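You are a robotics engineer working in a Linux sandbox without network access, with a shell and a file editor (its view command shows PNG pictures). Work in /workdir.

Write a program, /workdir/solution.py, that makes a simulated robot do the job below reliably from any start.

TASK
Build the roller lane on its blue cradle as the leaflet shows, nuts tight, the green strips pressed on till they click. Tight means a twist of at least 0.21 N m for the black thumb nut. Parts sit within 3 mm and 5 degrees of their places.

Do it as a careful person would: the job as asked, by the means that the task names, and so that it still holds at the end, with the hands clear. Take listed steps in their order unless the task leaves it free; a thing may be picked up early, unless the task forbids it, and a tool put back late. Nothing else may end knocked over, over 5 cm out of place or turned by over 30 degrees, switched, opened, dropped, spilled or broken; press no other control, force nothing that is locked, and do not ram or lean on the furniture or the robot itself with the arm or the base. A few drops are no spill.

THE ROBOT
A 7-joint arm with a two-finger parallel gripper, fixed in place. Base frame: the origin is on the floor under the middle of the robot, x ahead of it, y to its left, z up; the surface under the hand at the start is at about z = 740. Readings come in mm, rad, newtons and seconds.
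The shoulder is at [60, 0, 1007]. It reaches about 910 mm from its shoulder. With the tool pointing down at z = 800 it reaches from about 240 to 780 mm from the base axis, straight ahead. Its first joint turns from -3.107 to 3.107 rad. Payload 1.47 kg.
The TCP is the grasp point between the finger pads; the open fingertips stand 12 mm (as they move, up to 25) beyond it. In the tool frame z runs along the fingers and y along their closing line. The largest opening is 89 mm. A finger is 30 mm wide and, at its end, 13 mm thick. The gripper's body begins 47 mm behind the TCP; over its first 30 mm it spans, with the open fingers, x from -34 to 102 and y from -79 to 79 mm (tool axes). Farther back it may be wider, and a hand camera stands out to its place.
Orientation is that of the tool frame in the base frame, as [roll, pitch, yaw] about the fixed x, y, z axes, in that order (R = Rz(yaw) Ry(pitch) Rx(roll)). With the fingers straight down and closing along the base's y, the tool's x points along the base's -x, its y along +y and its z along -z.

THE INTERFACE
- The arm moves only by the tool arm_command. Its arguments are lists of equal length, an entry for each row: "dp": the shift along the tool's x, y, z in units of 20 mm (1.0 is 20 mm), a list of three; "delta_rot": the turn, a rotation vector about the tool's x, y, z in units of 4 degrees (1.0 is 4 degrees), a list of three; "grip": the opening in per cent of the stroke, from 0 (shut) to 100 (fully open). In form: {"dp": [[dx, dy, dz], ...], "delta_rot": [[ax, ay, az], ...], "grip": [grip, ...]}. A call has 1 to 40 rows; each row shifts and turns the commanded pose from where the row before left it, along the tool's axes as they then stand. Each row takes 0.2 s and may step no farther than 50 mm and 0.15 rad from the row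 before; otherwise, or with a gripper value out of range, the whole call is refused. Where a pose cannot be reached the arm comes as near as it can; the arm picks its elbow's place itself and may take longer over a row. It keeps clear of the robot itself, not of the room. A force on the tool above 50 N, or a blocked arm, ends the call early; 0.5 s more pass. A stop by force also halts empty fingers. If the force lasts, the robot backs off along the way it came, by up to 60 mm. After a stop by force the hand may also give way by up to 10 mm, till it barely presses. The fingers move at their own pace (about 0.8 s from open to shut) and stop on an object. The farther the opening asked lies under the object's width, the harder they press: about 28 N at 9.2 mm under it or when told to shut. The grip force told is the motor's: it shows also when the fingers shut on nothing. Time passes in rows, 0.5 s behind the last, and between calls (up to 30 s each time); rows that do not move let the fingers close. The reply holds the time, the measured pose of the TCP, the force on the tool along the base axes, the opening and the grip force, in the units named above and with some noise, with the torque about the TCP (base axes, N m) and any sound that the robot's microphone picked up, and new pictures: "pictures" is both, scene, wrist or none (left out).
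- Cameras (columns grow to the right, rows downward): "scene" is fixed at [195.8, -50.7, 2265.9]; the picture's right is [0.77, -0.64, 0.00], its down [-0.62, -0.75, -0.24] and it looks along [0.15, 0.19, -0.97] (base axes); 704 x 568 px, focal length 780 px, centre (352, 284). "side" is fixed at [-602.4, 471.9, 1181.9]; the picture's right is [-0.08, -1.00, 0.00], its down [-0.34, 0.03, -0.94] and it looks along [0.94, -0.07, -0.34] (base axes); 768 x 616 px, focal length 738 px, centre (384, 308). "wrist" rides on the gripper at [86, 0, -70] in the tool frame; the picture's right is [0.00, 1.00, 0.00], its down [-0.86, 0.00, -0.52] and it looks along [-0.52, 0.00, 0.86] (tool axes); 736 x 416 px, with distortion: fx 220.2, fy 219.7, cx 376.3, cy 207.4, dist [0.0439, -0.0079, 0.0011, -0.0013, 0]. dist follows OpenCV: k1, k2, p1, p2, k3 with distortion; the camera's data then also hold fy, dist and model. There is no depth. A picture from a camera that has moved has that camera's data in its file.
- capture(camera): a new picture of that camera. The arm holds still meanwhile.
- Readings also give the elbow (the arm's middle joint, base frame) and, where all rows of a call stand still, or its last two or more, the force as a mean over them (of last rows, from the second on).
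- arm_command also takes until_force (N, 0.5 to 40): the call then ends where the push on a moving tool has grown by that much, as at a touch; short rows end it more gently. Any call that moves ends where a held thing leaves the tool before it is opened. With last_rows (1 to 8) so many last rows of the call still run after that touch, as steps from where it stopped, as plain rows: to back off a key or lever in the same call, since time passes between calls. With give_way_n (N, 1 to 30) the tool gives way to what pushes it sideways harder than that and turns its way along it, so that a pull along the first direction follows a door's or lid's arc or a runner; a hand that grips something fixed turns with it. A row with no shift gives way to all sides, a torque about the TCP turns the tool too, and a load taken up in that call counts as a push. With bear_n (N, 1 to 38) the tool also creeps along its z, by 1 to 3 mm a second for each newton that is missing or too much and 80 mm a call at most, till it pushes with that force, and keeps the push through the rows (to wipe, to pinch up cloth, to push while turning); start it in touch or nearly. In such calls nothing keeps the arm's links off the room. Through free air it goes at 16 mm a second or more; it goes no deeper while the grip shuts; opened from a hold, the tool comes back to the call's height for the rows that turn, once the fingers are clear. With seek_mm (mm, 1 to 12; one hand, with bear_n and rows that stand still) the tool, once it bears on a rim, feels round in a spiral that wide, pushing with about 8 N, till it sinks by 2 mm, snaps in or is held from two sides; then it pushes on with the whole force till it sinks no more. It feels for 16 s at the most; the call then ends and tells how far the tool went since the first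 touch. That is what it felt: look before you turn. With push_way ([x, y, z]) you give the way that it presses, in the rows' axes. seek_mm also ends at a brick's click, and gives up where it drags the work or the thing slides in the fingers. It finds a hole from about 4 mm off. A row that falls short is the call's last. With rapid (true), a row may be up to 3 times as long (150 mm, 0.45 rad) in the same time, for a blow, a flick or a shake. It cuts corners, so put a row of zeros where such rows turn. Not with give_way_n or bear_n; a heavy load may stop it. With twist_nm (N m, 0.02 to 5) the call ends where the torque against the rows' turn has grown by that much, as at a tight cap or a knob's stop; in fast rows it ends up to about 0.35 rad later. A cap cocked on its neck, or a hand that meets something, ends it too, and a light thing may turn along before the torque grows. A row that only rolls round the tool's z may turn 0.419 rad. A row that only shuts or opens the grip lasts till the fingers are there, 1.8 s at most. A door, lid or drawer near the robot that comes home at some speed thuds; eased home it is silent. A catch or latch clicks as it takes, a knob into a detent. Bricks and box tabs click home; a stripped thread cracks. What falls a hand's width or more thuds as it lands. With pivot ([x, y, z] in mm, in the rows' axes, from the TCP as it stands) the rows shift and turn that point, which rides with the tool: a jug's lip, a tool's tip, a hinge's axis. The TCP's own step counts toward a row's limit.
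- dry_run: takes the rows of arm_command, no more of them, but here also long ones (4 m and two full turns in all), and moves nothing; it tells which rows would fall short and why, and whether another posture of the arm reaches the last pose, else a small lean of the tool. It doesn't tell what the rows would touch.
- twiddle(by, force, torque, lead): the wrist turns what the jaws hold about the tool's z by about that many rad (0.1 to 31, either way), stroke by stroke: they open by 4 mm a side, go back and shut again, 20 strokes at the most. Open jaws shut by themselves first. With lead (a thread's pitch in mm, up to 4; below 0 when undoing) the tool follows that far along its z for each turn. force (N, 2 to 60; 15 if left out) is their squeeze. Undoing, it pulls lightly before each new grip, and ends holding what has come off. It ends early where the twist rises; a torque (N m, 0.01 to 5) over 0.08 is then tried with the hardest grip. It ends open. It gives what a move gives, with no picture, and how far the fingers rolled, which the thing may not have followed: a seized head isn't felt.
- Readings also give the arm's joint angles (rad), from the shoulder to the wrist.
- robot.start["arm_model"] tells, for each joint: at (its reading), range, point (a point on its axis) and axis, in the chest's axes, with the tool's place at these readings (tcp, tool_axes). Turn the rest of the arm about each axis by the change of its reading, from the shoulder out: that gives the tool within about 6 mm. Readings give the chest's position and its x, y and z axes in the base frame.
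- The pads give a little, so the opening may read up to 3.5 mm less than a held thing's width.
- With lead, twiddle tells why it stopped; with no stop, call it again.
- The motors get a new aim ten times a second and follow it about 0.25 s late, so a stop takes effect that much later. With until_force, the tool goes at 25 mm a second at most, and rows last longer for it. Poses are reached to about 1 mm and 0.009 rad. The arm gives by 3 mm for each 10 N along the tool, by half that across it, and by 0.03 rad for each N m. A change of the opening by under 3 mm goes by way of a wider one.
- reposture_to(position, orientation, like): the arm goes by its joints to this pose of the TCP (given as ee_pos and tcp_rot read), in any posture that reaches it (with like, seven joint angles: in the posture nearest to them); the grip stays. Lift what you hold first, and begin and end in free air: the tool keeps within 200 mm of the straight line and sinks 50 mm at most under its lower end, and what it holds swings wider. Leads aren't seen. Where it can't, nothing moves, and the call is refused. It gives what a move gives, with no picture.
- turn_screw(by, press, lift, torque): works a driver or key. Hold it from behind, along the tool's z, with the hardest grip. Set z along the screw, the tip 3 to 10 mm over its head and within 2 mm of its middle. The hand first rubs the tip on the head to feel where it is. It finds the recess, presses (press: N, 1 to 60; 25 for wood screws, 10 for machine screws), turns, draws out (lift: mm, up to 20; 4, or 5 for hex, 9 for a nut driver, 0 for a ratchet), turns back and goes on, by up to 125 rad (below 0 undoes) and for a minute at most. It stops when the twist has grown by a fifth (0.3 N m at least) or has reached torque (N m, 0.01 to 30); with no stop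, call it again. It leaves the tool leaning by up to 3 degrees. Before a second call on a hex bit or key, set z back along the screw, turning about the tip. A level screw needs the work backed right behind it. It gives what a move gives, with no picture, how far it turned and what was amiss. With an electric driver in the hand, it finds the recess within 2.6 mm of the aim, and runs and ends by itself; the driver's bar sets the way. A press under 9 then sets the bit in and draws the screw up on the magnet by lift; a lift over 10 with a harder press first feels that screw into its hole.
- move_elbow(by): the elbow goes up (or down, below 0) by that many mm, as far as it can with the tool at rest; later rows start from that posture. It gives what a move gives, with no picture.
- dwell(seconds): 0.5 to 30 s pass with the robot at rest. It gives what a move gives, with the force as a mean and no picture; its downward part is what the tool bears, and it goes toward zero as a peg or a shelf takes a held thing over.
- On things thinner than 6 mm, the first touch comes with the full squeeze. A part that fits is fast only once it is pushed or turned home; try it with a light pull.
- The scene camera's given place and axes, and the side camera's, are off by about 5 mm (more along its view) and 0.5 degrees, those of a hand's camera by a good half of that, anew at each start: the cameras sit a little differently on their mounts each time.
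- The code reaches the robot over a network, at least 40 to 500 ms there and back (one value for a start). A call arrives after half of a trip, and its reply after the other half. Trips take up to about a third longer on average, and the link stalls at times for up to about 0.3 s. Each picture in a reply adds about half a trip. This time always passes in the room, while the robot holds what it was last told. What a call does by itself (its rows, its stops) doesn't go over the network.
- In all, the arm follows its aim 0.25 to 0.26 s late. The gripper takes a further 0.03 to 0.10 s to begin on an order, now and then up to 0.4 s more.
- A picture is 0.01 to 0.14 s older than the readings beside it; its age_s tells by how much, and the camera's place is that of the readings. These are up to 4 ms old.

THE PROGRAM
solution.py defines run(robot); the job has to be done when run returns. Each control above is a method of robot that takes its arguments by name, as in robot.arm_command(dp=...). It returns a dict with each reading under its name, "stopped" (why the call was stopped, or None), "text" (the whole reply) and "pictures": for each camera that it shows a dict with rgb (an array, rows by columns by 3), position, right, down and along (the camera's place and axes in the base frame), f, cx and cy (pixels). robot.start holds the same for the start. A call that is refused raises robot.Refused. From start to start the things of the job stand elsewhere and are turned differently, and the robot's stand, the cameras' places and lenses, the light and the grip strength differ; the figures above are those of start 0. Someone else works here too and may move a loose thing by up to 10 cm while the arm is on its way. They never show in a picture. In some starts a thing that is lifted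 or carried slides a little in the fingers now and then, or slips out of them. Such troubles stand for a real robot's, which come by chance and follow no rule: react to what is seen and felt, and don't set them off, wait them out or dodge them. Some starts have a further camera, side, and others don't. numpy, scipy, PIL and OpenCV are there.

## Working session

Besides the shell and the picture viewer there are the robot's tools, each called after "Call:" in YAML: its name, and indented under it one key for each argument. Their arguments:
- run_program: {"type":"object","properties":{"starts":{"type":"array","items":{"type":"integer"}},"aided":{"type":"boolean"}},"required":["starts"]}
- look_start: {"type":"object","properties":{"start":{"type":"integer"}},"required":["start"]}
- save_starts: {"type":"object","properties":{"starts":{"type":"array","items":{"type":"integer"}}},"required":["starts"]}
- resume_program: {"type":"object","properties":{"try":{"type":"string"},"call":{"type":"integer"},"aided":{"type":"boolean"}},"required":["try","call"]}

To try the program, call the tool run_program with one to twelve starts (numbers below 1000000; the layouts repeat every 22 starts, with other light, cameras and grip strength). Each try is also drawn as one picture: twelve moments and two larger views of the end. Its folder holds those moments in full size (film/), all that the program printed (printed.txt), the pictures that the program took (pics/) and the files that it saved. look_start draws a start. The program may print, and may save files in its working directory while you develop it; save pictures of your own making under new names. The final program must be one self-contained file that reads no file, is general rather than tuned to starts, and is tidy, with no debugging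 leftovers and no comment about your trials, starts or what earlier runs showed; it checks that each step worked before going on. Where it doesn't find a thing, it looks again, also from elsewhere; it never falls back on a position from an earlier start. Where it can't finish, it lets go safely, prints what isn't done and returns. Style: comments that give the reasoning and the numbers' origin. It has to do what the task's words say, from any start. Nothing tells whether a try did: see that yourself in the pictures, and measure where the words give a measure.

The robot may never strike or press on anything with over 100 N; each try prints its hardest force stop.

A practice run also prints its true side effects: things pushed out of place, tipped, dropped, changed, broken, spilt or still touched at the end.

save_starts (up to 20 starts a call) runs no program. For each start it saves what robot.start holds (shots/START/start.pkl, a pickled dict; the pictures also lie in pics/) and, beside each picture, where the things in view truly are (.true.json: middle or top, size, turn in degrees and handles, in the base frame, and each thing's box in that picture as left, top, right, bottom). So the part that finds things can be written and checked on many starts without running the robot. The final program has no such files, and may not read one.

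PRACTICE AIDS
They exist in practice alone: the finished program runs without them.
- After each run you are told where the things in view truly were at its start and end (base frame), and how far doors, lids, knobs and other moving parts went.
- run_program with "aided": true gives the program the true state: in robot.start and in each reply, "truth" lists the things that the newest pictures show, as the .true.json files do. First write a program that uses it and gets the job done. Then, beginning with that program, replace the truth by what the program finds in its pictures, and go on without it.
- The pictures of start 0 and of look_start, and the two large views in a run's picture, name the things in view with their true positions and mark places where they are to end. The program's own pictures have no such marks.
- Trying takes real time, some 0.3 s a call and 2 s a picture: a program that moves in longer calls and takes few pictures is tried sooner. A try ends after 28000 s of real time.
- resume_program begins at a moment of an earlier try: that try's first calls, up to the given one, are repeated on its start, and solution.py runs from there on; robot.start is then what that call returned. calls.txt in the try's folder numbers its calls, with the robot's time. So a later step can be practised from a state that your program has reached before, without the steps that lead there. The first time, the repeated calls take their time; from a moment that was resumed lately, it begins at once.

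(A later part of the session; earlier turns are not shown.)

```bash
cd /workdir; d=runs/031_start259; grep -B12 -A10 "^Part 3" $d/log.txt | cut -c1-220; grep -B4 -A3 "held thing left" $d/moves.txt | cut -c1-250; echo; d=runs/031_start262; grep -n "end stop\|holder" $d/log.txt | cut -c1-260 | head -24
```

```text
165 #82 p25   feel True [ -0.9 -79.2  35.2] y-179.9 p-0.0 r-0.1 F [-0.6, -0.4, -1.4] M [-0.05, -0.03, 0.0]
170 #83 p25   seek [ -1.5 -80.3  16.3] y180.0 p0.5 r-0.4 stopped in row 3: it sank and bears again, or is h
172 #84 p25   feel True [ -1.6 -80.2  16.3] y180.0 p0.5 r-0.4 F [0.1, -0.2, -2.4] M [0.01, 0.0, -0.03]
183 #93 p28   follow 3 cradle [-1.  -1.9 -0.1] y0.0 p0.1 r-0.1 m0.79 moved 0.5 
183 #93 p28   measure 3 rail [ -0.9 -80.   16.7] y-180.0 p0.0 r0.1 m0.90 moved 0.7 
183 #93 p28 ==== STEP 3 thumb nut
183 #93 p28 PICK thumb nut [ 236.1 -109.8    0.5] y0.0 p-0.0 r-0.0
196 #101 p31   measure 3 thumb nut [ 235.7 -109.5    0.4] y0.0 p0.0 r0.0 m0.82 moved 0.5 
199 #104 p32   follow 1 thumb nut [ 235.4 -109.5    0.4] y0.0 p0.0 r0.0 m0.67 moved 0.3 
199 #104 p32   measure 4 thumb nut [ 235.7 -109.5    0.4] y-0.0 p0.0 r0.0 m0.77 moved 0.0 
205 #108 p32   feel False [ 235.9 -109.6   20.1] y-119.8 p-0.1 r-0.3 F [0.7, 0.5, -0.7] M [0.0, 0.01, 0.01]
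      208.2 #110 arm_ n=14  p=[310.7, 179.0, 847.2] F=[1.6, -0.6, -0.3] M=[0.03, 0.07, 0.0] w=0.0 q3=0.29 q7=-0.00 ['heard: thud, thud', 'stopped in row 9: the held thing left the tool; the commanded pose is now the meas
Part 3 (thumb nut): a move ended early (stopped in row 9: the held thing left the tool; the commanded pose is now the measured one).
213 #113 p32 SEARCH [310.5 177.6 852.2]
220 #120 p35 discover 3 False 0s missing {'thumb nut': 1}
220 #120 p35   guesses thumb nut [(np.float64(0.12), '[-210.9  -60.4    6.1] y63.5 p-76.4 r-0.1'), (np.float64(0.09), '[-175.2  -43.4   29.7] y-62.1 p-72.4 r-1.2'), (np.float64(0.08), '[289.4 -64.9   9.8] y-27.3 p-79.6 r
231 #126 p38   guesses thumb nut [(np.float64(0.02), '[-143.2 -135.7   -2.6] y-0.0 p0.5 r2.9'), (np.float64(0.02), '[-148.4  -28.3   20.9] y0.0 p1.2 r-0.5'), (np.float64(0.02), '[-139.6  -42.3    4.1] y0.3 p-6.1 r-1.6')]
231 #126 p38 discover 3 True 2s missing {'thumb nut': 1}
239 #132 p41   guesses thumb nut [(np.float64(0.04), '[-132.9  -37.5   19.5] y0.0 p1.7 r-1.2'), (np.float64(0.03), '[-205.   -47.6   13.9] y-126.1 p-81.1 r0.4'), (np.float64(0.03), '[-102.6 -141.3   -6.5] y-0.1 p-3.2 r-1
239 #132 p41 discover 3 True 3s missing {'thumb nut': 1}
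258 #144 p47   follow 6 tray [-296.    63.1    0.3] y0.0 p0.0 r-0.0 m0.71 moved 0.3 
258 #144 p47 discover 6 False 0s missing {'thumb nut': 1}
258 #144 p47   guesses thumb nut [(np.float64(0.1), '[-258.9  424.3    0. ] y-0.0 p0.0 r0.0'), (np.float64(0.07), '[-597.7  288.9   -0. ] y-0.0 p0.0 r-0.0'), (np.float64(0.05), '[369.6  74.6  54.5] y180.0 p2.6 r-0.6')]
201.9 #106 arm_ n=6 {'until_force': 6} p=[416.6, 54.1, 797.3] F=[-0.4, 0.3, -0.1] M=[-0.03, 0.05, 0.0] w=45.9 q3=0.07 q7=-0.13 
203.1 #107 arm_ n=1  p=[416.6, 54.1, 797.4] F=[-0.3, -0.2, -0.7] M=[0.02, -0.01, 0.01] w=29.3 q3=0.07 q7=-0.13 
204.8 #108 arm_ n=5 {'until_force': 9} p=[416.6, 53.7, 817.1] F=[0.7, 0.5, -0.7] M=[0.0, 0.01, 0.01] w=29.3 q3=0.07 q7=-0.13 
205.9 #109 arm_ n=2  p=[416.0, 52.9, 847.2] F=[-0.3, -0.3, -0.9] M=[-0.02, 0.02, -0.02] w=29.3 q3=0.07 q7=-0.14 
208.2 #110 arm_ n=14  p=[310.7, 179.0, 847.2] F=[1.6, -0.6, -0.3] M=[0.03, 0.07, 0.0] w=0.0 q3=0.29 q7=-0.00 ['heard: thud, thud', 'stopped in row 9: the held thing left the tool; the commanded pose is now the measured one']
209.8 #111 arm_ n=5  p=[310.7, 178.0, 887.7] F=[0.1, -0.3, 0.3] M=[0.02, -0.01, 0.03] w=0.0 q3=0.27 q7=-0.02 
211.1 #112 arm_ n=1  p=[310.8, 178.1, 887.7] F=[-0.2, 0.1, 0.2] M=[0.0, 0.03, 0.01] w=36.1 q3=0.27 q7=-0.02 
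212.6 #113 arm_ n=4  p=[310.4, 178.5, 917.5] F=[0.4, -0.3, 0.4] M=[0.02, -0.01, -0.03] w=36.1 q3=0.26 q7=-0.02 

1:71 #28 p12 discover 11 False 23s missing {'end stop': 1}
23:115 #41 p18 discover 6 False 0s missing {'end stop': 1}
24:115 #41 p18   guesses end stop []
113:779 #389 p70 discover 3 False 0s missing {'end stop': 1, 'thumb nut': 1}
114:779 #389 p70   guesses end stop [(np.float64(0.07), '[293.  147.2   8.8] y-74.8 p0.1 r89.1'), (np.float64(0.01), '[377.4 -73.5   0.8] y-2.5 p-1.8 r-0.9')]
115:788 #395 p73   guesses end stop [(np.float64(0.05), '[293.1 149.4   6. ] y-75.2 p-0.0 r89.9')]
116:788 #395 p73 discover 3 True 1s missing {'end stop': 1, 'thumb nut': 1}
117:797 #401 p76   guesses end stop [(np.float64(0.01), '[380.  -70.6   1.1] y-2.2 p-2.1 r-1.5')]
118:797 #401 p76 discover 3 True 1s missing {'end stop': 1, 'thumb nut': 1}
121:808 #405 p78 discover 2 True 2s missing {'end stop': 1}
124:831 #417 p84 discover 6 False 0s missing {'end stop': 1}
125:831 #417 p84   guesses end stop [(np.float64(0.06), '[281.9 157.6  15.4] y-74.7 p-0.4 r86.2')]
126:843 #423 p87   guesses end stop [(np.float64(0.02), '[196.5 126.8  21.1] y105.1 p0.4 r89.5')]
127:843 #423 p87 discover 3 True 1s missing {'end stop': 1}
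145:902 #460 p100 discover 3 False 0s missing {'end stop': 1, 'thumb nut': 1}
146:902 #460 p100   guesses end stop [(np.float64(0.04), '[279.8 143.1  12. ] y-74.9 p0.2 r89.3'), (np.float64(0.02), '[ 430.5 -102.    11.1] y-2.9 p1.3 r1.3'), (np.float64(0.0), '[218.5 -59.3   8.2] y0.3 p-0.1 r0.0')]
147:914 #466 p103   guesses end stop [(np.float64(0.01), '[208.5 104.6  14.3] y130.3 p0.5 r88.8')]
148:914 #466 p103 discover 3 True 1s missing {'end stop': 1, 'thumb nut': 1}
149:924 #472 p106   guesses end stop [(np.float64(0.01), '[ 430.5 -101.5   11. ] y-2.4 p1.0 r1.2')]
150:924 #472 p106 discover 3 True 1s missing {'end stop': 1, 'thumb nut': 1}
153:935 #476 p108 discover 2 True 2s missing {'end stop': 1}
156:958 #488 p114 discover 6 False 0s missing {'end stop': 1}
157:958 #488 p114   guesses end stop []
180:1048 #540 p133 discover 6 False 0s missing {'end stop': 1}
```

```bash
cd /workdir && d=runs/031_start263; grep "cradle" $d/log.txt | grep -v match | cut -c1-110 | head -20; awk '/STEP 13/{f=1} f' $d/log.txt | cut -c1-200 | grep -v tray | head -56
```

```text
       cradle [ 0.3  0.7 -0.2] y0.2 p0.3 r-0.1
282 #119 p30   follow 3 cradle [ 1.3 -1.3  0.1] y-0.5 p0.2 r0.0 m0.69 moved 2.2 
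292 #125 p33   follow 3 cradle [ 1.  -0.9 -0.1] y-0.5 p0.3 r0.1 m0.74 moved 0.5 
378 #158 p41   follow 3 cradle [ 1.3 -2.5 -0.1] y-0.1 p0.2 r0.0 m0.65 moved 1.6 
386 #164 p44   follow 3 cradle [ 1.4 -2.5 -0. ] y-0.1 p0.3 r0.0 m0.80 moved 0.1 
550 #241 p52   follow 3 cradle [ 1.3 -2.9 -0. ] y-0.0 p0.2 r-0.0 m0.80 moved 0.4 
710 #315 p60   follow 3 cradle [ 1.2 -2.6 -0. ] y0.0 p0.2 r-0.1 m0.65 moved 0.4 
874 #389 p68   follow 3 cradle [ 0.7 -3.2 -0.3] y-0.1 p0.1 r-0.1 m0.76 moved 0.8 
1034 #463 p76   follow 3 cradle [ 0.6 -2.9  0. ] y0.1 p0.2 r-0.1 m0.66 moved 0.4 
1213 #567 p105   follow 3 cradle [ 0.4 -3.   0.1] y0.0 p0.2 r-0.1 m0.63 moved 0.3 
1456 #692 p142   follow 3 cradle [ 0.5 -3.   0.1] y-0.0 p0.1 r-0.1 m0.64 moved 0.1 
1676 #805 p172   follow 3 cradle [ 0.4 -3.1  0.1] y-0.1 p0.2 r-0.1 m0.59 moved 0.2 
1716 #831 p179   follow 3 cradle [ 0.2 -4.   0.1] y-0.3 p0.1 r-0.1 m0.60 moved 0.9 
1752 #855 p186   follow 3 cradle [ 0.2 -4.7  0.1] y-0.7 p0.2 r-0.1 m0.60 moved 0.6 
1817 #894 p199   follow 3 cradle [ 0.  -5.5  0.1] y-1.1 p0.2 r-0.1 m0.61 moved 0.9 
1855 #920 p206   follow 3 cradle [-0.4 -6.2  0. ] y-1.5 p0.1 r-0.1 m0.62 moved 0.8 
1916 #957 p219   follow 3 cradle [-1.  -7.2  0. ] y-1.9 p0.1 r-0.1 m0.63 moved 1.1 
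1955 #983 p226   follow 3 cradle [-1.1 -7.4 -0. ] y-2.1 p0.1 r-0.1 m0.62 moved 0.2 
1991 #1006 p233   follow 3 cradle [-1.5 -7.9 -0. ] y-2.3 p0.1 r-0.1 m0.64 moved 0.6 
2027 #1029 p240   follow 3 cradle [-2.3 -9.3  0. ] y-2.9 p0.2 r-0.1 m0.65 moved 1.6 
1524 #727 p150 ==== STEP 13 white roller
1524 #727 p150 PICK white roller [-232.1  230.4   11.1] y8.1 p0.1 r-0.0
1537 #735 p153   measure 3 white roller [-232.5  230.3   11. ] y8.1 p0.0 r-0.0 m0.81 moved 0.4 
1537 #735 p153   plan white roller [28.   0.  17.5] dir [0.0, -0.0, -1.0] 29 cost 3.5 roll -75 0.3s
1545 #739 p154   follow 1 white roller [-229.8  230.8   11. ] y8.2 p0.0 r-0.0 m0.91 moved 2.7 
1545 #739 p154   measure 4 white roller [-232.6  230.3   10.9] y8.1 p-0.0 r-0.0 m0.80 moved 0.2 
1554 #743 p154   feel False [-232.1  230.    30.2] y8.2 p0.1 r0.1 F [-1.7, -0.7, -1.1] M [-0.01, -0.04, 0.02]
1563 #746 p154   feel False [100.4  -2.7  67.4] y-90.0 p0.2 r0.3 F [0.5, -0.3, -0.9] M [0.0, -0.02, 0.0]
1563 #747 p155   slide [0.  0.  0.5] 0 deg planned 
1563 #747 p155   cradle match 0.68 share 0.35
1570 #749 p155   feel True [101.2  -3.4  49. ] y-90.0 p0.2 r0.3 F [-1.1, -0.2, 0.4] M [0.01, -0.03, -0.03]
1573 #750 p155   seek [101.   -3.7  37.1] y-90.6 p0.1 r0.3 stopped in row 3: it sank and bears again, or is h
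1574 #751 p155   feel True [101.   -3.7  37.1] y-90.6 p0.1 r0.3 F [-1.3, -0.3, 2.1] M [-0.04, -0.05, 0.02]
1585 #759 p158   measure 3 white roller [100.3  -2.7  37.5] y-90.9 p-0.0 r0.1 m0.92 moved 0.3 
1585 #759 p158 ==== STEP 14 red roller
1585 #759 p158 PICK red roller [-409.2  -86.9   11. ] y-1.4 p0.1 r-0.0
1598 #767 p161   measure 3 red roller [-414.3  -87.4   10.8] y-1.4 p0.0 r-0.0 m0.95 moved 5.1 
1604 #771 p162   follow 1 red roller [-415.1  -87.1   10.8] y-1.1 p0.0 r-0.0 m0.88 moved 0.8 
1604 #771 p162   measure 4 red roller [-414.3  -87.4   10.7] y-1.4 p0.0 r-0.0 m0.94 moved 0.1 
1613 #775 p162   feel False [-414.6  -86.7   31. ] y-1.2 p0.2 r-0.1 F [0.7, -0.3, 0.1] M [-0.01, 0.0, 0.0]
1623 #778 p162   feel False [140.3  -4.   69.6] y-90.2 p0.4 r0.3 F [-0.1, 0.4, -0.4] M [-0.04, 0.0, -0.03]
1623 #779 p163   slide [0. 0. 0.] 0 deg planned 
1623 #779 p163   cradle match 0.56 share 0.20
1633 #783 p163   feel True [141.1  -3.4  49.6] y-90.3 p0.1 r0.3 F [0.2, -0.5, -1.1] M [-0.03, 0.01, -0.01]
1645 #784 p163   seek [141.   -4.2  42.7] y-90.0 p-0.1 r-1.0 stopped in row 3: it sank and bears again, or is h
1647 #785 p163   feel True [141.   -4.1  42.6] y-90.1 p-0.2 r-1.0 F [-0.2, -0.4, 0.3] M [0.02, -0.01, -0.24]
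1658 #793 p166   measure 3 red roller [140.7  -1.8  44. ] y-90.9 p-0.6 r0.1 m0.81 moved 6.7 
1666 #799 p169   measure 3 red roller [140.5  -1.7  43.7] y-90.8 p-0.9 r0.2 m0.74 moved 0.3 
Part 14 (red roller): the red roller does not sit right.
1676 #805 p172   follow 3 cradle [ 0.4 -3.1  0.1] y-0.1 p0.2 r-0.1 m0.59 moved 0.2 
1676 #805 p172 ==== STEP 14 red roller
1676 #805 p172 PICK red roller [140.5  -1.7  43.7] y-90.8 p-0.9 r0.2
1689 #813 p175   measure 3 red roller [140.6  -2.3  43.8] y-90.8 p-0.8 r0.2 m0.84 moved 0.5 
1689 #813 p175   plan red roller [-0.   0.  17.5] dir [0.0, -0.0, -1.0] 26 cost 2.2 roll -18 0.2s
1693 #816 p176   follow 1 red roller [140.5  -1.7  43.7] y-90.7 p-0.8 r0.2 m0.75 moved 0.6 
1693 #816 p176   measure 4 red roller [140.6  -2.3  43.6] y-90.8 p-1.1 r0.2 m0.79 moved 0.2 
1705 #823 p176   feel True [141.1  -4.   42.8] y-91.1 p-1.0 r0.1 F [-4.6, 1.5, 0.9] M [0.02, 0.04, -0.12]
Part 14 (red roller): the red roller is held fast.
1716 #831 p179   follow 3 cradle [ 0.2 -4.   0.1] y-0.3 p0.1 r-0.1 m0.60 moved 0.9 
1716 #831 p179 ==== STEP 14 red roller
1716 #831 p179 PICK red roller [141.1  -4.   42.8] y-91.1 p-1.0 r0.1
1728 #839 p182   measure 3 red roller [140.4  -3.8  42.8] y-91.2 p-0.6 r0.2 m0.83 moved 0.7 
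1728 #839 p182   plan red roller [14.   0.  17.5] dir [0.0, -0.0, -1.0] 26 cost 3.1 roll -18 0.3s
1732 #842 p183   follow 1 red roller [140.7  -7.   42.7] y-91.1 p-0.6 r0.2 m0.76 moved 3.2 
1732 #842 p183   measure 4 red roller [140.6  -3.8  42.8] y-91.2 p-0.7 r0.2 m0.77 moved 0.1 
1741 #847 p183   feel True [140.9  -5.6  42.8] y-91.5 p-0.4 r0.1 F [-4.4, 1.9, 2.1] M [0.05, -0.01, -0.15]
Part 14 (red roller): the red roller is held fast.
1752 #855 p186   follow 3 cradle [ 0.2 -4.7  0.1] y-0.7 p0.2 r-0.1 m0.60 moved 0.6 
1752 #855 p186 SEARCH None
1778 #868 p192 discover 6 False 0s missing {}
1778 #868 p192 ==== STEP 14 red roller
1778 #868 p192 PICK red roller [140.9  -5.6  42.8] y-91.5 p-0.4 r0.1
1792 #876 p195   measure 3 red roller [140.5  -5.6  42.7] y-91.6 p-0.5 r0.1 m0.80 moved 0.4 
1792 #876 p195   plan red roller [-14.    0.   17.5] dir [0.0, 0.0, -1.0] 26 cost 3.0 roll -16 0.2s
1795 #879 p196   follow 1 red roller [140.4  -5.5  42.7] y-91.5 p-0.5 r0.1 m0.60 moved 0.2 
1795 #879 p196   measure 4 red roller [140.5  -5.6  42.7] y-91.6 p-0.5 r0.1 m0.75 moved 0.1 
```

```bash
cd /workdir; ls; wc -l src/*.py; cat src/30_sight.py
```

```text
bak
cols.pkl
dev
final.py
lay.py
mk.sh
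o1.txt
o2.txt
pics
res.sh
runs
shots
solution.py
src
start0
t.png
tmp
tools_m.py
  161 src/10_geom.py
   42 src/20_parts.py
  364 src/30_sight.py
  208 src/40_arm.py
  120 src/50_kinds.py
  241 src/60_bench.py
  428 src/70_hand.py
  248 src/80_build.py
 1812 total


# ---------------------------------------------------------------- sight

# The bench's log(R/G) and log(B/G) under a light in which white and grey things have none.
BENCH_TINT = np.array([0.28, -0.39])
# The mix of R, G and B in which a coloured thing's outline is sharpest against wood, shade and grey.
CONTRAST = {"blue": (-1, 0, 1), "green": (-1, 1, 0), "red": (1, -1, 0), "yellow": (0, 1, -1)}


class Camera:
    """What is learnt about a camera: how it really sits on its mount, and how it tints the bench."""

    def __init__(self):
        self.mount, self.level = np.zeros(6), 100.0
        self.votes = np.zeros((40, 50))

    def learn_tint(self, a, b, level):
        """The commonest brown that is not in deep shade is the bench's."""
        lit = (level > 45) & (a - b > 0.45)           # white gets to 0.35 under a warm cast; the bench has over 0.5
        self.votes += np.histogram2d(a[lit], b[lit], self.votes.shape, ((0.1, 0.7), (-0.85, -0.1)))[0]

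    @property
    def tint(self):
        if self.votes.sum() < 3000:
            return BENCH_TINT
        i, j = np.unravel_index(cv2.GaussianBlur(self.votes, (0, 0), 2).argmax(), self.votes.shape)
        return np.array([0.1 + (i + 0.5) * 0.015, -0.85 + (j + 0.5) * 0.015])


class View:
    """A picture with its camera's place, and with a map (0 to 255) for each colour of the kit."""

    def __init__(self, picture, camera, hand=None):
        self.camera, self.rgb = camera, picture["rgb"]
        axes = np.array([picture["right"], picture["down"], picture["along"]]).T
        self.given = frame(picture["position"], Rotation.from_matrix(axes).as_matrix())
        self.focal = np.array([picture["f"], picture.get("fy", picture["f"])])
        self.centre, self.dist = np.array([picture["cx"], picture["cy"]]), picture.get("dist", np.zeros(5))
        self.open = np.full(self.rgb.shape[:2], 255, np.uint8)
        if hand is not None:
            self._blank(*hand)
        self.maps = self._colours()

    @property
    def pose(self):
        return nudged(self.given, self.camera.mount)

    def _blank(self, shape, T):
        """Leaves out the pixels that show the hand."""
        for corners in shape.corners[:-2]:
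            uv = self.project(apply(T, corners), widest=6)
            cv2.fillConvexPoly(self.open, cv2.convexHull(uv[uv[:, 0] > -999].astype(np.int32)), 0)
        self.open[374:] = 0                           # the gripper's body fills the rows from here down
        self.open = cv2.erode(self.open, np.ones((5, 5)))

    def _colours(self):
        # Ratios of the channels hold in light and shade alike; the 5 tames the grain in dark places.
        rgb = cv2.GaussianBlur(self.rgb.astype(np.float32), (0, 0), 0.6) + 5
        a, b, level = np.log(rgb[..., 0] / rgb[..., 1]), np.log(rgb[..., 2] / rgb[..., 1]), rgb.mean(2)
        if self.given[2, 3] > BENCH + 250:            # from nearer, the tray may outvote the bench
            self.camera.learn_tint(a, b, level)
        cast = self.camera.tint - BENCH_TINT
        a, b = a - cast[0], b - cast[1]
        bench = (np.abs(a - BENCH_TINT[0]) < 0.06) & (np.abs(b - BENCH_TINT[1]) < 0.08)
        if bench.sum() > 5000:
            self.camera.level = np.median(level[bench])
        light = np.log(level / self.camera.level)
        # Each ramp spans the gap between two clusters of these ratios in pictures of the kit.
        green = ramp(a, -0.1, -0.3) * ramp(b, 0.0, -0.12)
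        red = ramp(a, 0.55, 0.8) * ramp(a + 1.3 * b, -0.15, 0.1)
        # In shade, yellow and brass differ from the olive floor only by being purer and redder.
        lit = ramp(light, -0.6, -0.3)
        yellow = ramp(b, -0.25, -0.45) * ramp(a + 0.12 * b, 0.1, 0.02) * ramp(a, -0.2, -0.1) * lit
        yellow = np.maximum(yellow, ramp(b, -1.25, -1.5) * ramp(a + 0.12 * b, 0.2, 0.1) * ramp(a, -0.2, -0.1))
        brass = ramp(b, -0.75, -1.05) * ramp(a + 0.12 * b, -0.02, 0.05) * np.maximum(lit, ramp(a, 0.3, 0.42))
        # Where brass mirrors the lamp it is yellow, with a white highlight that is closed over.
        brass = cv2.morphologyEx(np.maximum(brass * (1 - red), yellow), cv2.MORPH_CLOSE, np.ones((9, 9)))
        grey = ramp(np.abs(a - b), 0.38, 0.2) * (1 - green)
        wood = ramp(a - b, 0.22, 0.4) * ramp(a, 0.04, 0.1) * ramp(light, -1.5, -1.0) * (1 - red) * (1 - yellow)
        # The bench is redder than the floor and the tray.  Glare pales the tray's hue, but it stays the brighter.
        brown, tan = wood * ramp(a + 0.72 * b, -0.09, -0.02), wood * ramp(0.11 * light - a - 0.65 * b, -0.03, 0.05)
        maps = dict(blue=ramp(b - a, 0.2, 0.45) * ramp(b, 0.05, 0.2), green=green, red=red, yellow=yellow,
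                    brass=brass, wood=wood, brown=brown, tan=tan, pale=grey * ramp(light, -0.8, -0.4),
                    dark=np.maximum(grey * ramp(light, 0.5, 0.2), ramp(light, -1.1, -1.5)))
        return {name: (255 * m).astype(np.uint8) for name, m in maps.items()}

    def project(self, points, widest=4.0):
        """Pixel places of points; -9999 for those behind the camera or beyond the lens model's field."""
        Y = apply(inv(self.pose), points)
        depth = np.maximum(Y[..., 2], 1.0)
        x, y = Y[..., 0] / depth, Y[..., 1] / depth
        r = x * x + y * y
        k1, k2, p1, p2 = self.dist[:4]
        g = 1 + k1 * r + k2 * r * r
        uv = np.stack([x * g + 2 * p1 * x * y + p2 * (r + 2 * x * x),
                       y * g + p1 * (r + 2 * y * y) + 2 * p2 * x * y], -1) * self.focal + self.centre
        uv[(r > widest) | (Y[..., 2] < 5)] = -9999
        return uv

    def sharpness(self, point):
        """How well the view shows the place: the more for being near, nothing if it is out of the picture."""
        uv = self.project(point + 30 * np.vstack([np.eye(3), -np.eye(3)]))
        return self.sample(self.open, uv[None]).mean() / np.linalg.norm(point - self.pose[:3, 3])

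    @staticmethod
    def sample(image, uv, how=cv2.INTER_LINEAR):
        return cv2.remap(image, uv.astype(np.float32), None, how)


class Plan:
    """The views laid on top of each other on level planes, over a rectangle of the frame `site`.

    On the plane through a thing all views agree about its outline, whatever their slant."""

    def __init__(self, views, site, xs, ys, cell=3.0):
        self.views, self.site, self.cell = views, site, cell
        self.xy = np.stack(np.meshgrid(np.arange(*xs, cell), np.arange(*ys, cell)), -1)

    def layer(self, height, *colours):
        """The mean of these colours' maps (0 to 1) at that height over the bench; 0 where no view shows it."""
        points = apply(self.site, np.dstack([self.xy, np.full(self.xy.shape[:2], height)]))
        sums, total = 0.0, 1e-9
        for view in self.views:
            uv, ray = view.project(points), view.pose[:3, 3] - points
            # Steep, near views count most: they are sharpest and have least in the way.
            weight = (view.sample(view.open, uv) > 250) * (200 * ray[..., 2] / (ray * ray).sum(2)) ** 4
            sums = sums + weight * np.array([view.sample(view.maps[c], uv) for c in colours])
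            total = total + weight
        return (sums / total / 255).astype(np.float32)

    def footprint(self, shape, T, painted=False):
        """The cells under the thing, or under its painted solids only."""
        mask = np.zeros(self.xy.shape[:2], np.uint8)
        for corners in itertools.compress(shape.corners, shape.painted | (not painted)):
            uv = (apply(inv(self.site) @ T, corners)[:, :2] - self.xy[0, 0]) / self.cell
            cv2.fillConvexPoly(mask, cv2.convexHull((uv * 16).astype(np.int32)), 1, shift=4)
        return mask

    def candidates(self, shape, rest, height, span, count, taken=(), on_wood=True):
        """Likely poses of a thing that lies as in `rest`, turned by up to `span` degrees.

        They are ranked by its colour inside the outline times bare wood round about: that passes
        over the leaflet's drawings and the parts on the next bench."""
        coats = [coat for coat in shape.coats if coat.spans(rest, height)] or [shape]
        *insides, wood = self.layer(height, *(coat.colour for coat in coats), "wood")
        around = (1 - np.max(insides, 0)) * (wood if on_wood else 1)
        for other, T in taken:
            insides[0][self.footprint(other, T, painted=True) > 0] = 0
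        half = self.cell * (int((np.linalg.norm(shape.hull, axis=1).max() + 15) / self.cell) + 1)
        stencil = Plan([], np.eye(4), (-half, half + 1), (-half, half + 1), self.cell)

        def mean(image, mask):
            return np.abs(cv2.filter2D(image, -1, np.float32(mask / mask.sum()), borderType=cv2.BORDER_CONSTANT))

        best, turn = np.zeros(wood.shape), np.zeros(wood.shape)
        for yaw in range(0, span, 3 if shape.radius > 100 else 9):       # steps that move its ends by 4 mm
            masks = [stencil.footprint(coat, spin(2, yaw) @ rest, painted=True) for coat in coats]
            away = cv2.distanceTransform(1 - np.max(masks, 0), cv2.DIST_L2, 3) * self.cell
            # Two colours side by side are seldom chance, so they need not be as clear as one.
            inside = np.min(list(map(mean, insides, masks)), 0) ** (1 / len(coats))
            score = inside * mean(around, (away > 3) & (away < 13))
            best, turn = np.maximum(best, score), np.where(score > best, yaw, turn)
        found, peaks = [], np.argwhere((best >= cv2.dilate(best, np.ones((7, 7)))) & (best > 0.2))
        for i, j in sorted(peaks, key=lambda ij: -best[tuple(ij)]):
            T = self.site @ shift(*self.xy[i, j]) @ spin(2, turn[i, j]) @ rest
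            if len(found) < count and not self.overlaps(shape, T, [other for _, other in found]):
                found.append((best[i, j], T))
        return found

    def overlaps(self, shape, T, poses):
        """Whether the thing at T covers so much of itself at one of the poses that it must be the same one."""
        own = self.footprint(shape, T)
        return any((own & self.footprint(shape, other)).sum() > 0.45 * own.sum() for other in poses)


class Outline:
    """The edge points of a shape at pose T that a view shows, with their outward normals in the picture."""

    def __init__(self, view, shape, T, others=()):
        self.view, self.shape = view, shape
        eye = view.pose[:3, 3]
        own, tangent, out, rim = shape.seen_edges(apply(inv(T), eye))
        X = apply(T, own)
        uv = view.project(X)
        slope = np.stack([view.project(X + 0.1 * e) - uv for e in np.eye(3)], -1) / 0.1
        along = np.einsum("nij,nj->ni", slope, tangent @ T[:3, :3].T)
        normal = unit(along[:, ::-1] * (1, -1))
        pull = np.einsum("ni,nij->nj", normal, slope)       # pixels along the normal for each mm of shift
        sign = np.where((pull * (out @ T[:3, :3].T)).sum(1) < 0, -1.0, 1.0)[:, None]
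        normal, pull = normal * sign, pull * sign
        # An outline in front of more of the same thing does not show in its colour.
        beyond = X + 2.5 * unit(pull) + 60 * unit(X - eye)
        if len(shape.boxes) > 1:
            rim[rim] = ~shape.hides(apply(inv(T), eye), apply(inv(T), beyond[rim]))
        keep = view.sample(view.open, uv[None])[0] > 250 if len(uv) else np.zeros(0, bool)
        blends = np.zeros(len(uv), bool)                    # in front of another of its kind
        for other, B in others:
            if keep.any() and hinders(other, B, eye, shape, T):
                keep[keep] = ~other.hides(apply(inv(B), eye), apply(inv(B), X[keep]), 0.5)
                blends |= other is shape and other.hides(apply(inv(B), eye), apply(inv(B), beyond))
        self.share = (keep & rim).sum() / max(rim.sum(), 1)
        self.scale = view.focal[0] / np.median(np.linalg.norm(X - eye, axis=1))        # pixels for each mm
        # Two edges that run side by side within 2.6 pixels blur into one, which is neither's place.
        crowded = np.zeros(len(uv), bool)
        i, j = np.flatnonzero(keep)[cKDTree(uv[keep]).query_pairs(6, output_type="ndarray")].T
        apart = np.linalg.norm(np.cross(own[i] - own[j], tangent[i]), axis=1)
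        pair = (np.abs(((uv[i] - uv[j]) * normal[i]).sum(1)) < 2.6) & (apart > 1.2) \
            & (np.abs((normal[i] * normal[j]).sum(1)) > 0.9)
        crowded[i[pair]] = crowded[j[pair]] = True
        self.uv, self.normal, self.rim, self.lone = uv[keep], normal[keep], rim[keep], ~crowded[keep]
        self.X, self.pull, self.blends = X[keep], pull[keep], blends[keep]

    def effect(self, T):
        """How far each point moves along its normal with a shift and a turn of the frame T."""
        pull = self.pull @ T[:3, :3]
        return np.c_[pull, np.cross(apply(inv(T), self.X), pull)]

    def _across(self, image, steps, how=cv2.INTER_LINEAR):
        return self.view.sample(image, self.uv[:, None] + self.normal[:, None] * steps[:, None], how).astype(float)

    def colour_step(self, reach):
        """Where, within `reach` pixels, the thing's colour ends; and how clearly (0 to 1)."""
        side = int(2 * np.clip(2.5 * self.scale, 2, 6))
        steps = np.arange(-int(2 * reach) - side, int(2 * reach) + side + 1) / 2
        total = np.cumsum(self._across(self.view.maps[self.shape.colour], steps), 1) / 255 / side
        drop = 2 * total[:, side:-side] - total[:, :-2 * side] - total[:, 2 * side:]
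        steps = steps[side:-side] + 0.25
        k = (drop * np.exp(-0.3 * (steps / reach) ** 2)).argmax(1)
        clear = drop[np.arange(len(k)), k] * self.rim * (self._across(self.view.open, steps[::2]).min(1) > 250)
        found = np.array([steps[k], np.clip(clear, 0, 1)])
        # In front of another of its kind its colour goes on, and only a line of shade shows.
        if self.blends.any():
            offset, clear = self.sharp_edge(reach)
            found = np.where(self.blends & (found[1] < 0.3), [offset, clear * self.filled()], found)
        return found

    def filled(self):
        """Which points of the outline have the thing's colour 3 to 7 mm inside them."""
        return self.rim & (self._across(self.view.maps[self.shape.colour], -self.scale * np.arange(3, 8)).max(1) > 128)

    def sharp_edge(self, reach):
        """Where, within `reach` pixels, the picture changes fastest; and how clearly (0 to 1)."""
        steps = np.arange(-reach - 1, reach + 1.01, 0.25)
        profile, use = self._across(self.view.rgb, steps, cv2.INTER_CUBIC), self.lone
        if self.shape.colour in CONTRAST:
            profile, use = (profile @ CONTRAST[self.shape.colour])[..., None], use & self.rim
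        change = gaussian_filter1d(np.linalg.norm(profile[:, 4:] - profile[:, :-4], axis=2), 1.0, axis=1)
        steps, rows = steps[2:-2], np.arange(len(change))
        peak = (change[:, 1:-1] >= change[:, :-2]) & (change[:, 1:-1] >= change[:, 2:])
        k = (peak * change[:, 1:-1] * np.exp(-0.5 * (steps[1:-1] / reach) ** 2)).argmax(1) + 1
        a, b, c = change[rows, k - 1], change[rows, k], change[rows, k + 1]
        between = np.clip(0.5 * (a - c) / np.minimum(a - 2 * b + c, -1e-6), -1, 1) * 0.25
        return steps[k] + between, ramp(b, 6, 40) * use * peak[rows, k - 1]


def hinders(other, B, eye, shape, T):
    """Whether the ball round the other thing reaches into the cone from the eye to this one."""
    a, b = apply(B, other.middle) - eye, apply(T, shape.middle) - eye
    widths = np.arcsin(np.minimum([other.radius / np.linalg.norm(a), shape.radius / np.linalg.norm(b)], 1))
    return np.arccos(np.clip(unit(a) @ unit(b), -1, 1)) < widths.sum()


def fit(shape, T, views, doubt, about=np.eye(4), others=(), reach=10.0, calibrate=False):
    """The pose near T at which the shape's edges lie on those in the views.

    `doubt` tells how far T may be off, in mm along and degrees about the axes of T @ about.  Edges
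    are sought by colour within `reach` mm, then finely.  With `calibrate`, the camera's place on
    its mount is fitted too."""
    spread = np.r_[doubt[:3], np.radians(doubt[3:])]
    moved, camera = np.zeros(6), views[0].camera
    if calibrate:                                     # the task gives about 3 mm and 0.3 degrees
        spread, moved = np.r_[spread, [3] * 3, [0.005] * 3], np.r_[moved, camera.mount]
    coarse = [r for r in (reach, reach, reach / 2, reach / 4) if r > 2]
    for stage, span in enumerate(coarse + [2.5, 1.5, 1.5]):
        rows = []
        for view, coat in itertools.product(views, shape.coats if stage < len(coarse) else [shape]):
            outline = Outline(view, coat, T, others)
            if outline.rim.sum() >= 8:
                pixels = max(span * outline.scale, 2.0) if stage < len(coarse) else span
                offset, weight = outline.colour_step(pixels) if stage < len(coarse) else outline.sharp_edge(pixels)
                effect = np.c_[outline.effect(T @ about), -outline.effect(view.pose)][:, :len(spread)]
                rows.append(np.c_[effect, offset, weight, np.full(len(offset), pixels)])
        if not rows:
            break
        rows = np.vstack(rows)
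        J, (offset, weight, pixels) = rows[:, :-3], rows[:, -3:].T
        d = np.zeros(len(spread))
        for tolerance in (1.0, 0.7, 0.5, 0.35, 0.25, 0.25, 0.25):          # stray edges count less and less
            w = weight / (1 + ((offset - J @ d) / (tolerance * pixels)) ** 2) ** 2 / (0.5 * pixels) ** 2
            d = np.linalg.solve(J.T @ (J * w[:, None]) + np.diag(spread ** -2),
                                J.T @ (w * offset) - moved / spread ** 2)
        T, moved = nudged(T @ about, d[:6]) @ inv(about), moved + d
        if calibrate:
            camera.mount = moved[6:]
    return T


def slid(shape, T, views):
    """T moved lengthwise, by up to 120 mm, till the shape covers most of its colour; long edges cannot tell that."""
    steps, size = np.arange(-120, 121, 2.0), np.ptp(shape.corners[0][:, 0])
    xs = np.arange(-120 - size / 2, 121 + size / 2, 2.0)
    line, votes = apply(T, shape.corners[0].mean(0) + xs[:, None] * (1, 0, 0)), np.zeros(len(xs))
    for view in views:
        uv = view.project(line)[None]
        votes += ((view.sample(view.maps[shape.colour], uv) / 255 - 0.5) * (view.sample(view.open, uv) > 250))[0]
    cover = np.convolve(votes, np.ones(len(xs) - len(steps) + 1), "valid")
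    return T @ shift(steps[np.argmax(cover - 0.02 * np.abs(steps))])


def match(shape, T, views, others=()):
    """The part of the shape's outline that the views bear out, and the most of it that one of them shows.

    Any shadow may pass for a nut's black head, so its stem has to be there too unless it is hidden
    beneath.  With two colours to go by, an edge counts even where the head merges with a shadow."""
    coats = shape.coats if T[2, 2] < 0.9 else [shape]
    hits, total, share = np.zeros(len(coats)), np.full(len(coats), 1e-6), 0.0
    for view, (k, coat) in itertools.product(views, enumerate(coats)):
        outline = Outline(view, coat, T, others)
        if outline.rim.sum() >= 8:
            near = max(1.6, 1.5 * outline.scale)
            offset, clear = outline.colour_step(2 * near)
            good = (clear > 0.3) & (np.abs(offset) < near)
            if len(coats) > 1:
                offset, clear = outline.sharp_edge(near)
                good |= (clear > 0.3) & (np.abs(offset) < 0.7 * near) & outline.filled()
            hits[k] += good.sum() * outline.scale ** 2
            total[k] += outline.rim.sum() * outline.scale ** 2
            share = max(share, outline.share)
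    return np.prod(hits / total) ** (1 / len(coats)), share


def seam_depths(T, views):
    """How much darker than their sides two lines on a lying strip are: 6 and 16 mm from its lower edge at T."""
    zs = np.arange(2, 20.1, 0.5)
    points = apply(T, np.stack(np.broadcast_arrays(np.arange(-150, 151, 2.0)[:, None], 5, zs), -1))
    tone, total = np.zeros(len(zs)), 1e-9
    for view in views:
        uv = view.project(points)
        weight = (view.sample(view.open & view.maps["green"], uv).min(1) > 128) * np.ptp(uv, axis=1).sum(1) ** 3
        tone, total = tone + weight @ np.log(view.sample(view.rgb[..., 1], uv) + 10.0), total + weight.sum()
    dip = ((tone[:-8] + tone[8:]) / 2 - tone[4:-4]) / total
    return [dip[np.abs(zs[4:-4] - z) <= 1.5].max() for z in (6, 16)]


def slide_in_fingers(shape, T, pads, view):
    """How a held thing, thought to be at T, has slid between the pads: a motion in the frame `pads`.

    The hand shades it and it hangs over things of its own colour, so this goes by edges alone: of
    all slides along the pads and turns between them, it takes the one that meets the most edge."""
    outline = Outline(view, shape, T)
    tone = cv2.GaussianBlur(np.log(view.rgb.astype(np.float32) + 20), (0, 0), 0.8)
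    slopes = [cv2.Sobel(tone, -1, 1 - k, k, scale=1 / 8) * (view.open[..., None] > 250) for k in (0, 1)]
    points, normal = apply(inv(pads), outline.X[outline.lone]), outline.normal[outline.lone]
    shifts = np.array(list(itertools.product(np.arange(-4, 4.1, 0.5), [0], np.arange(-2, 12.1, 0.5))))
    best = (0.0, np.eye(4))
    for pitch in range(-20, 21) if len(points) else ():
        uv = view.project(apply(pads, apply(spin(1, pitch), points) + shifts[:, None]))
        across = sum(view.sample(slopes[k], uv) * normal[:, k, None] for k in (0, 1))
        edge = np.tanh(np.linalg.norm(across, axis=2) / 0.15).mean(1)
        # One picture cannot tell a slide down from one away from the camera; weight makes it slide down.
        edge -= 0.04 * np.abs(shifts[:, 0]) + 0.004 * np.abs(shifts[:, 2]) + 0.01 * abs(pitch)
        best = max(best, (edge.max(), frame(shifts[edge.argmax()]) @ spin(1, pitch)), key=lambda b: b[0])
    return best[1]
```

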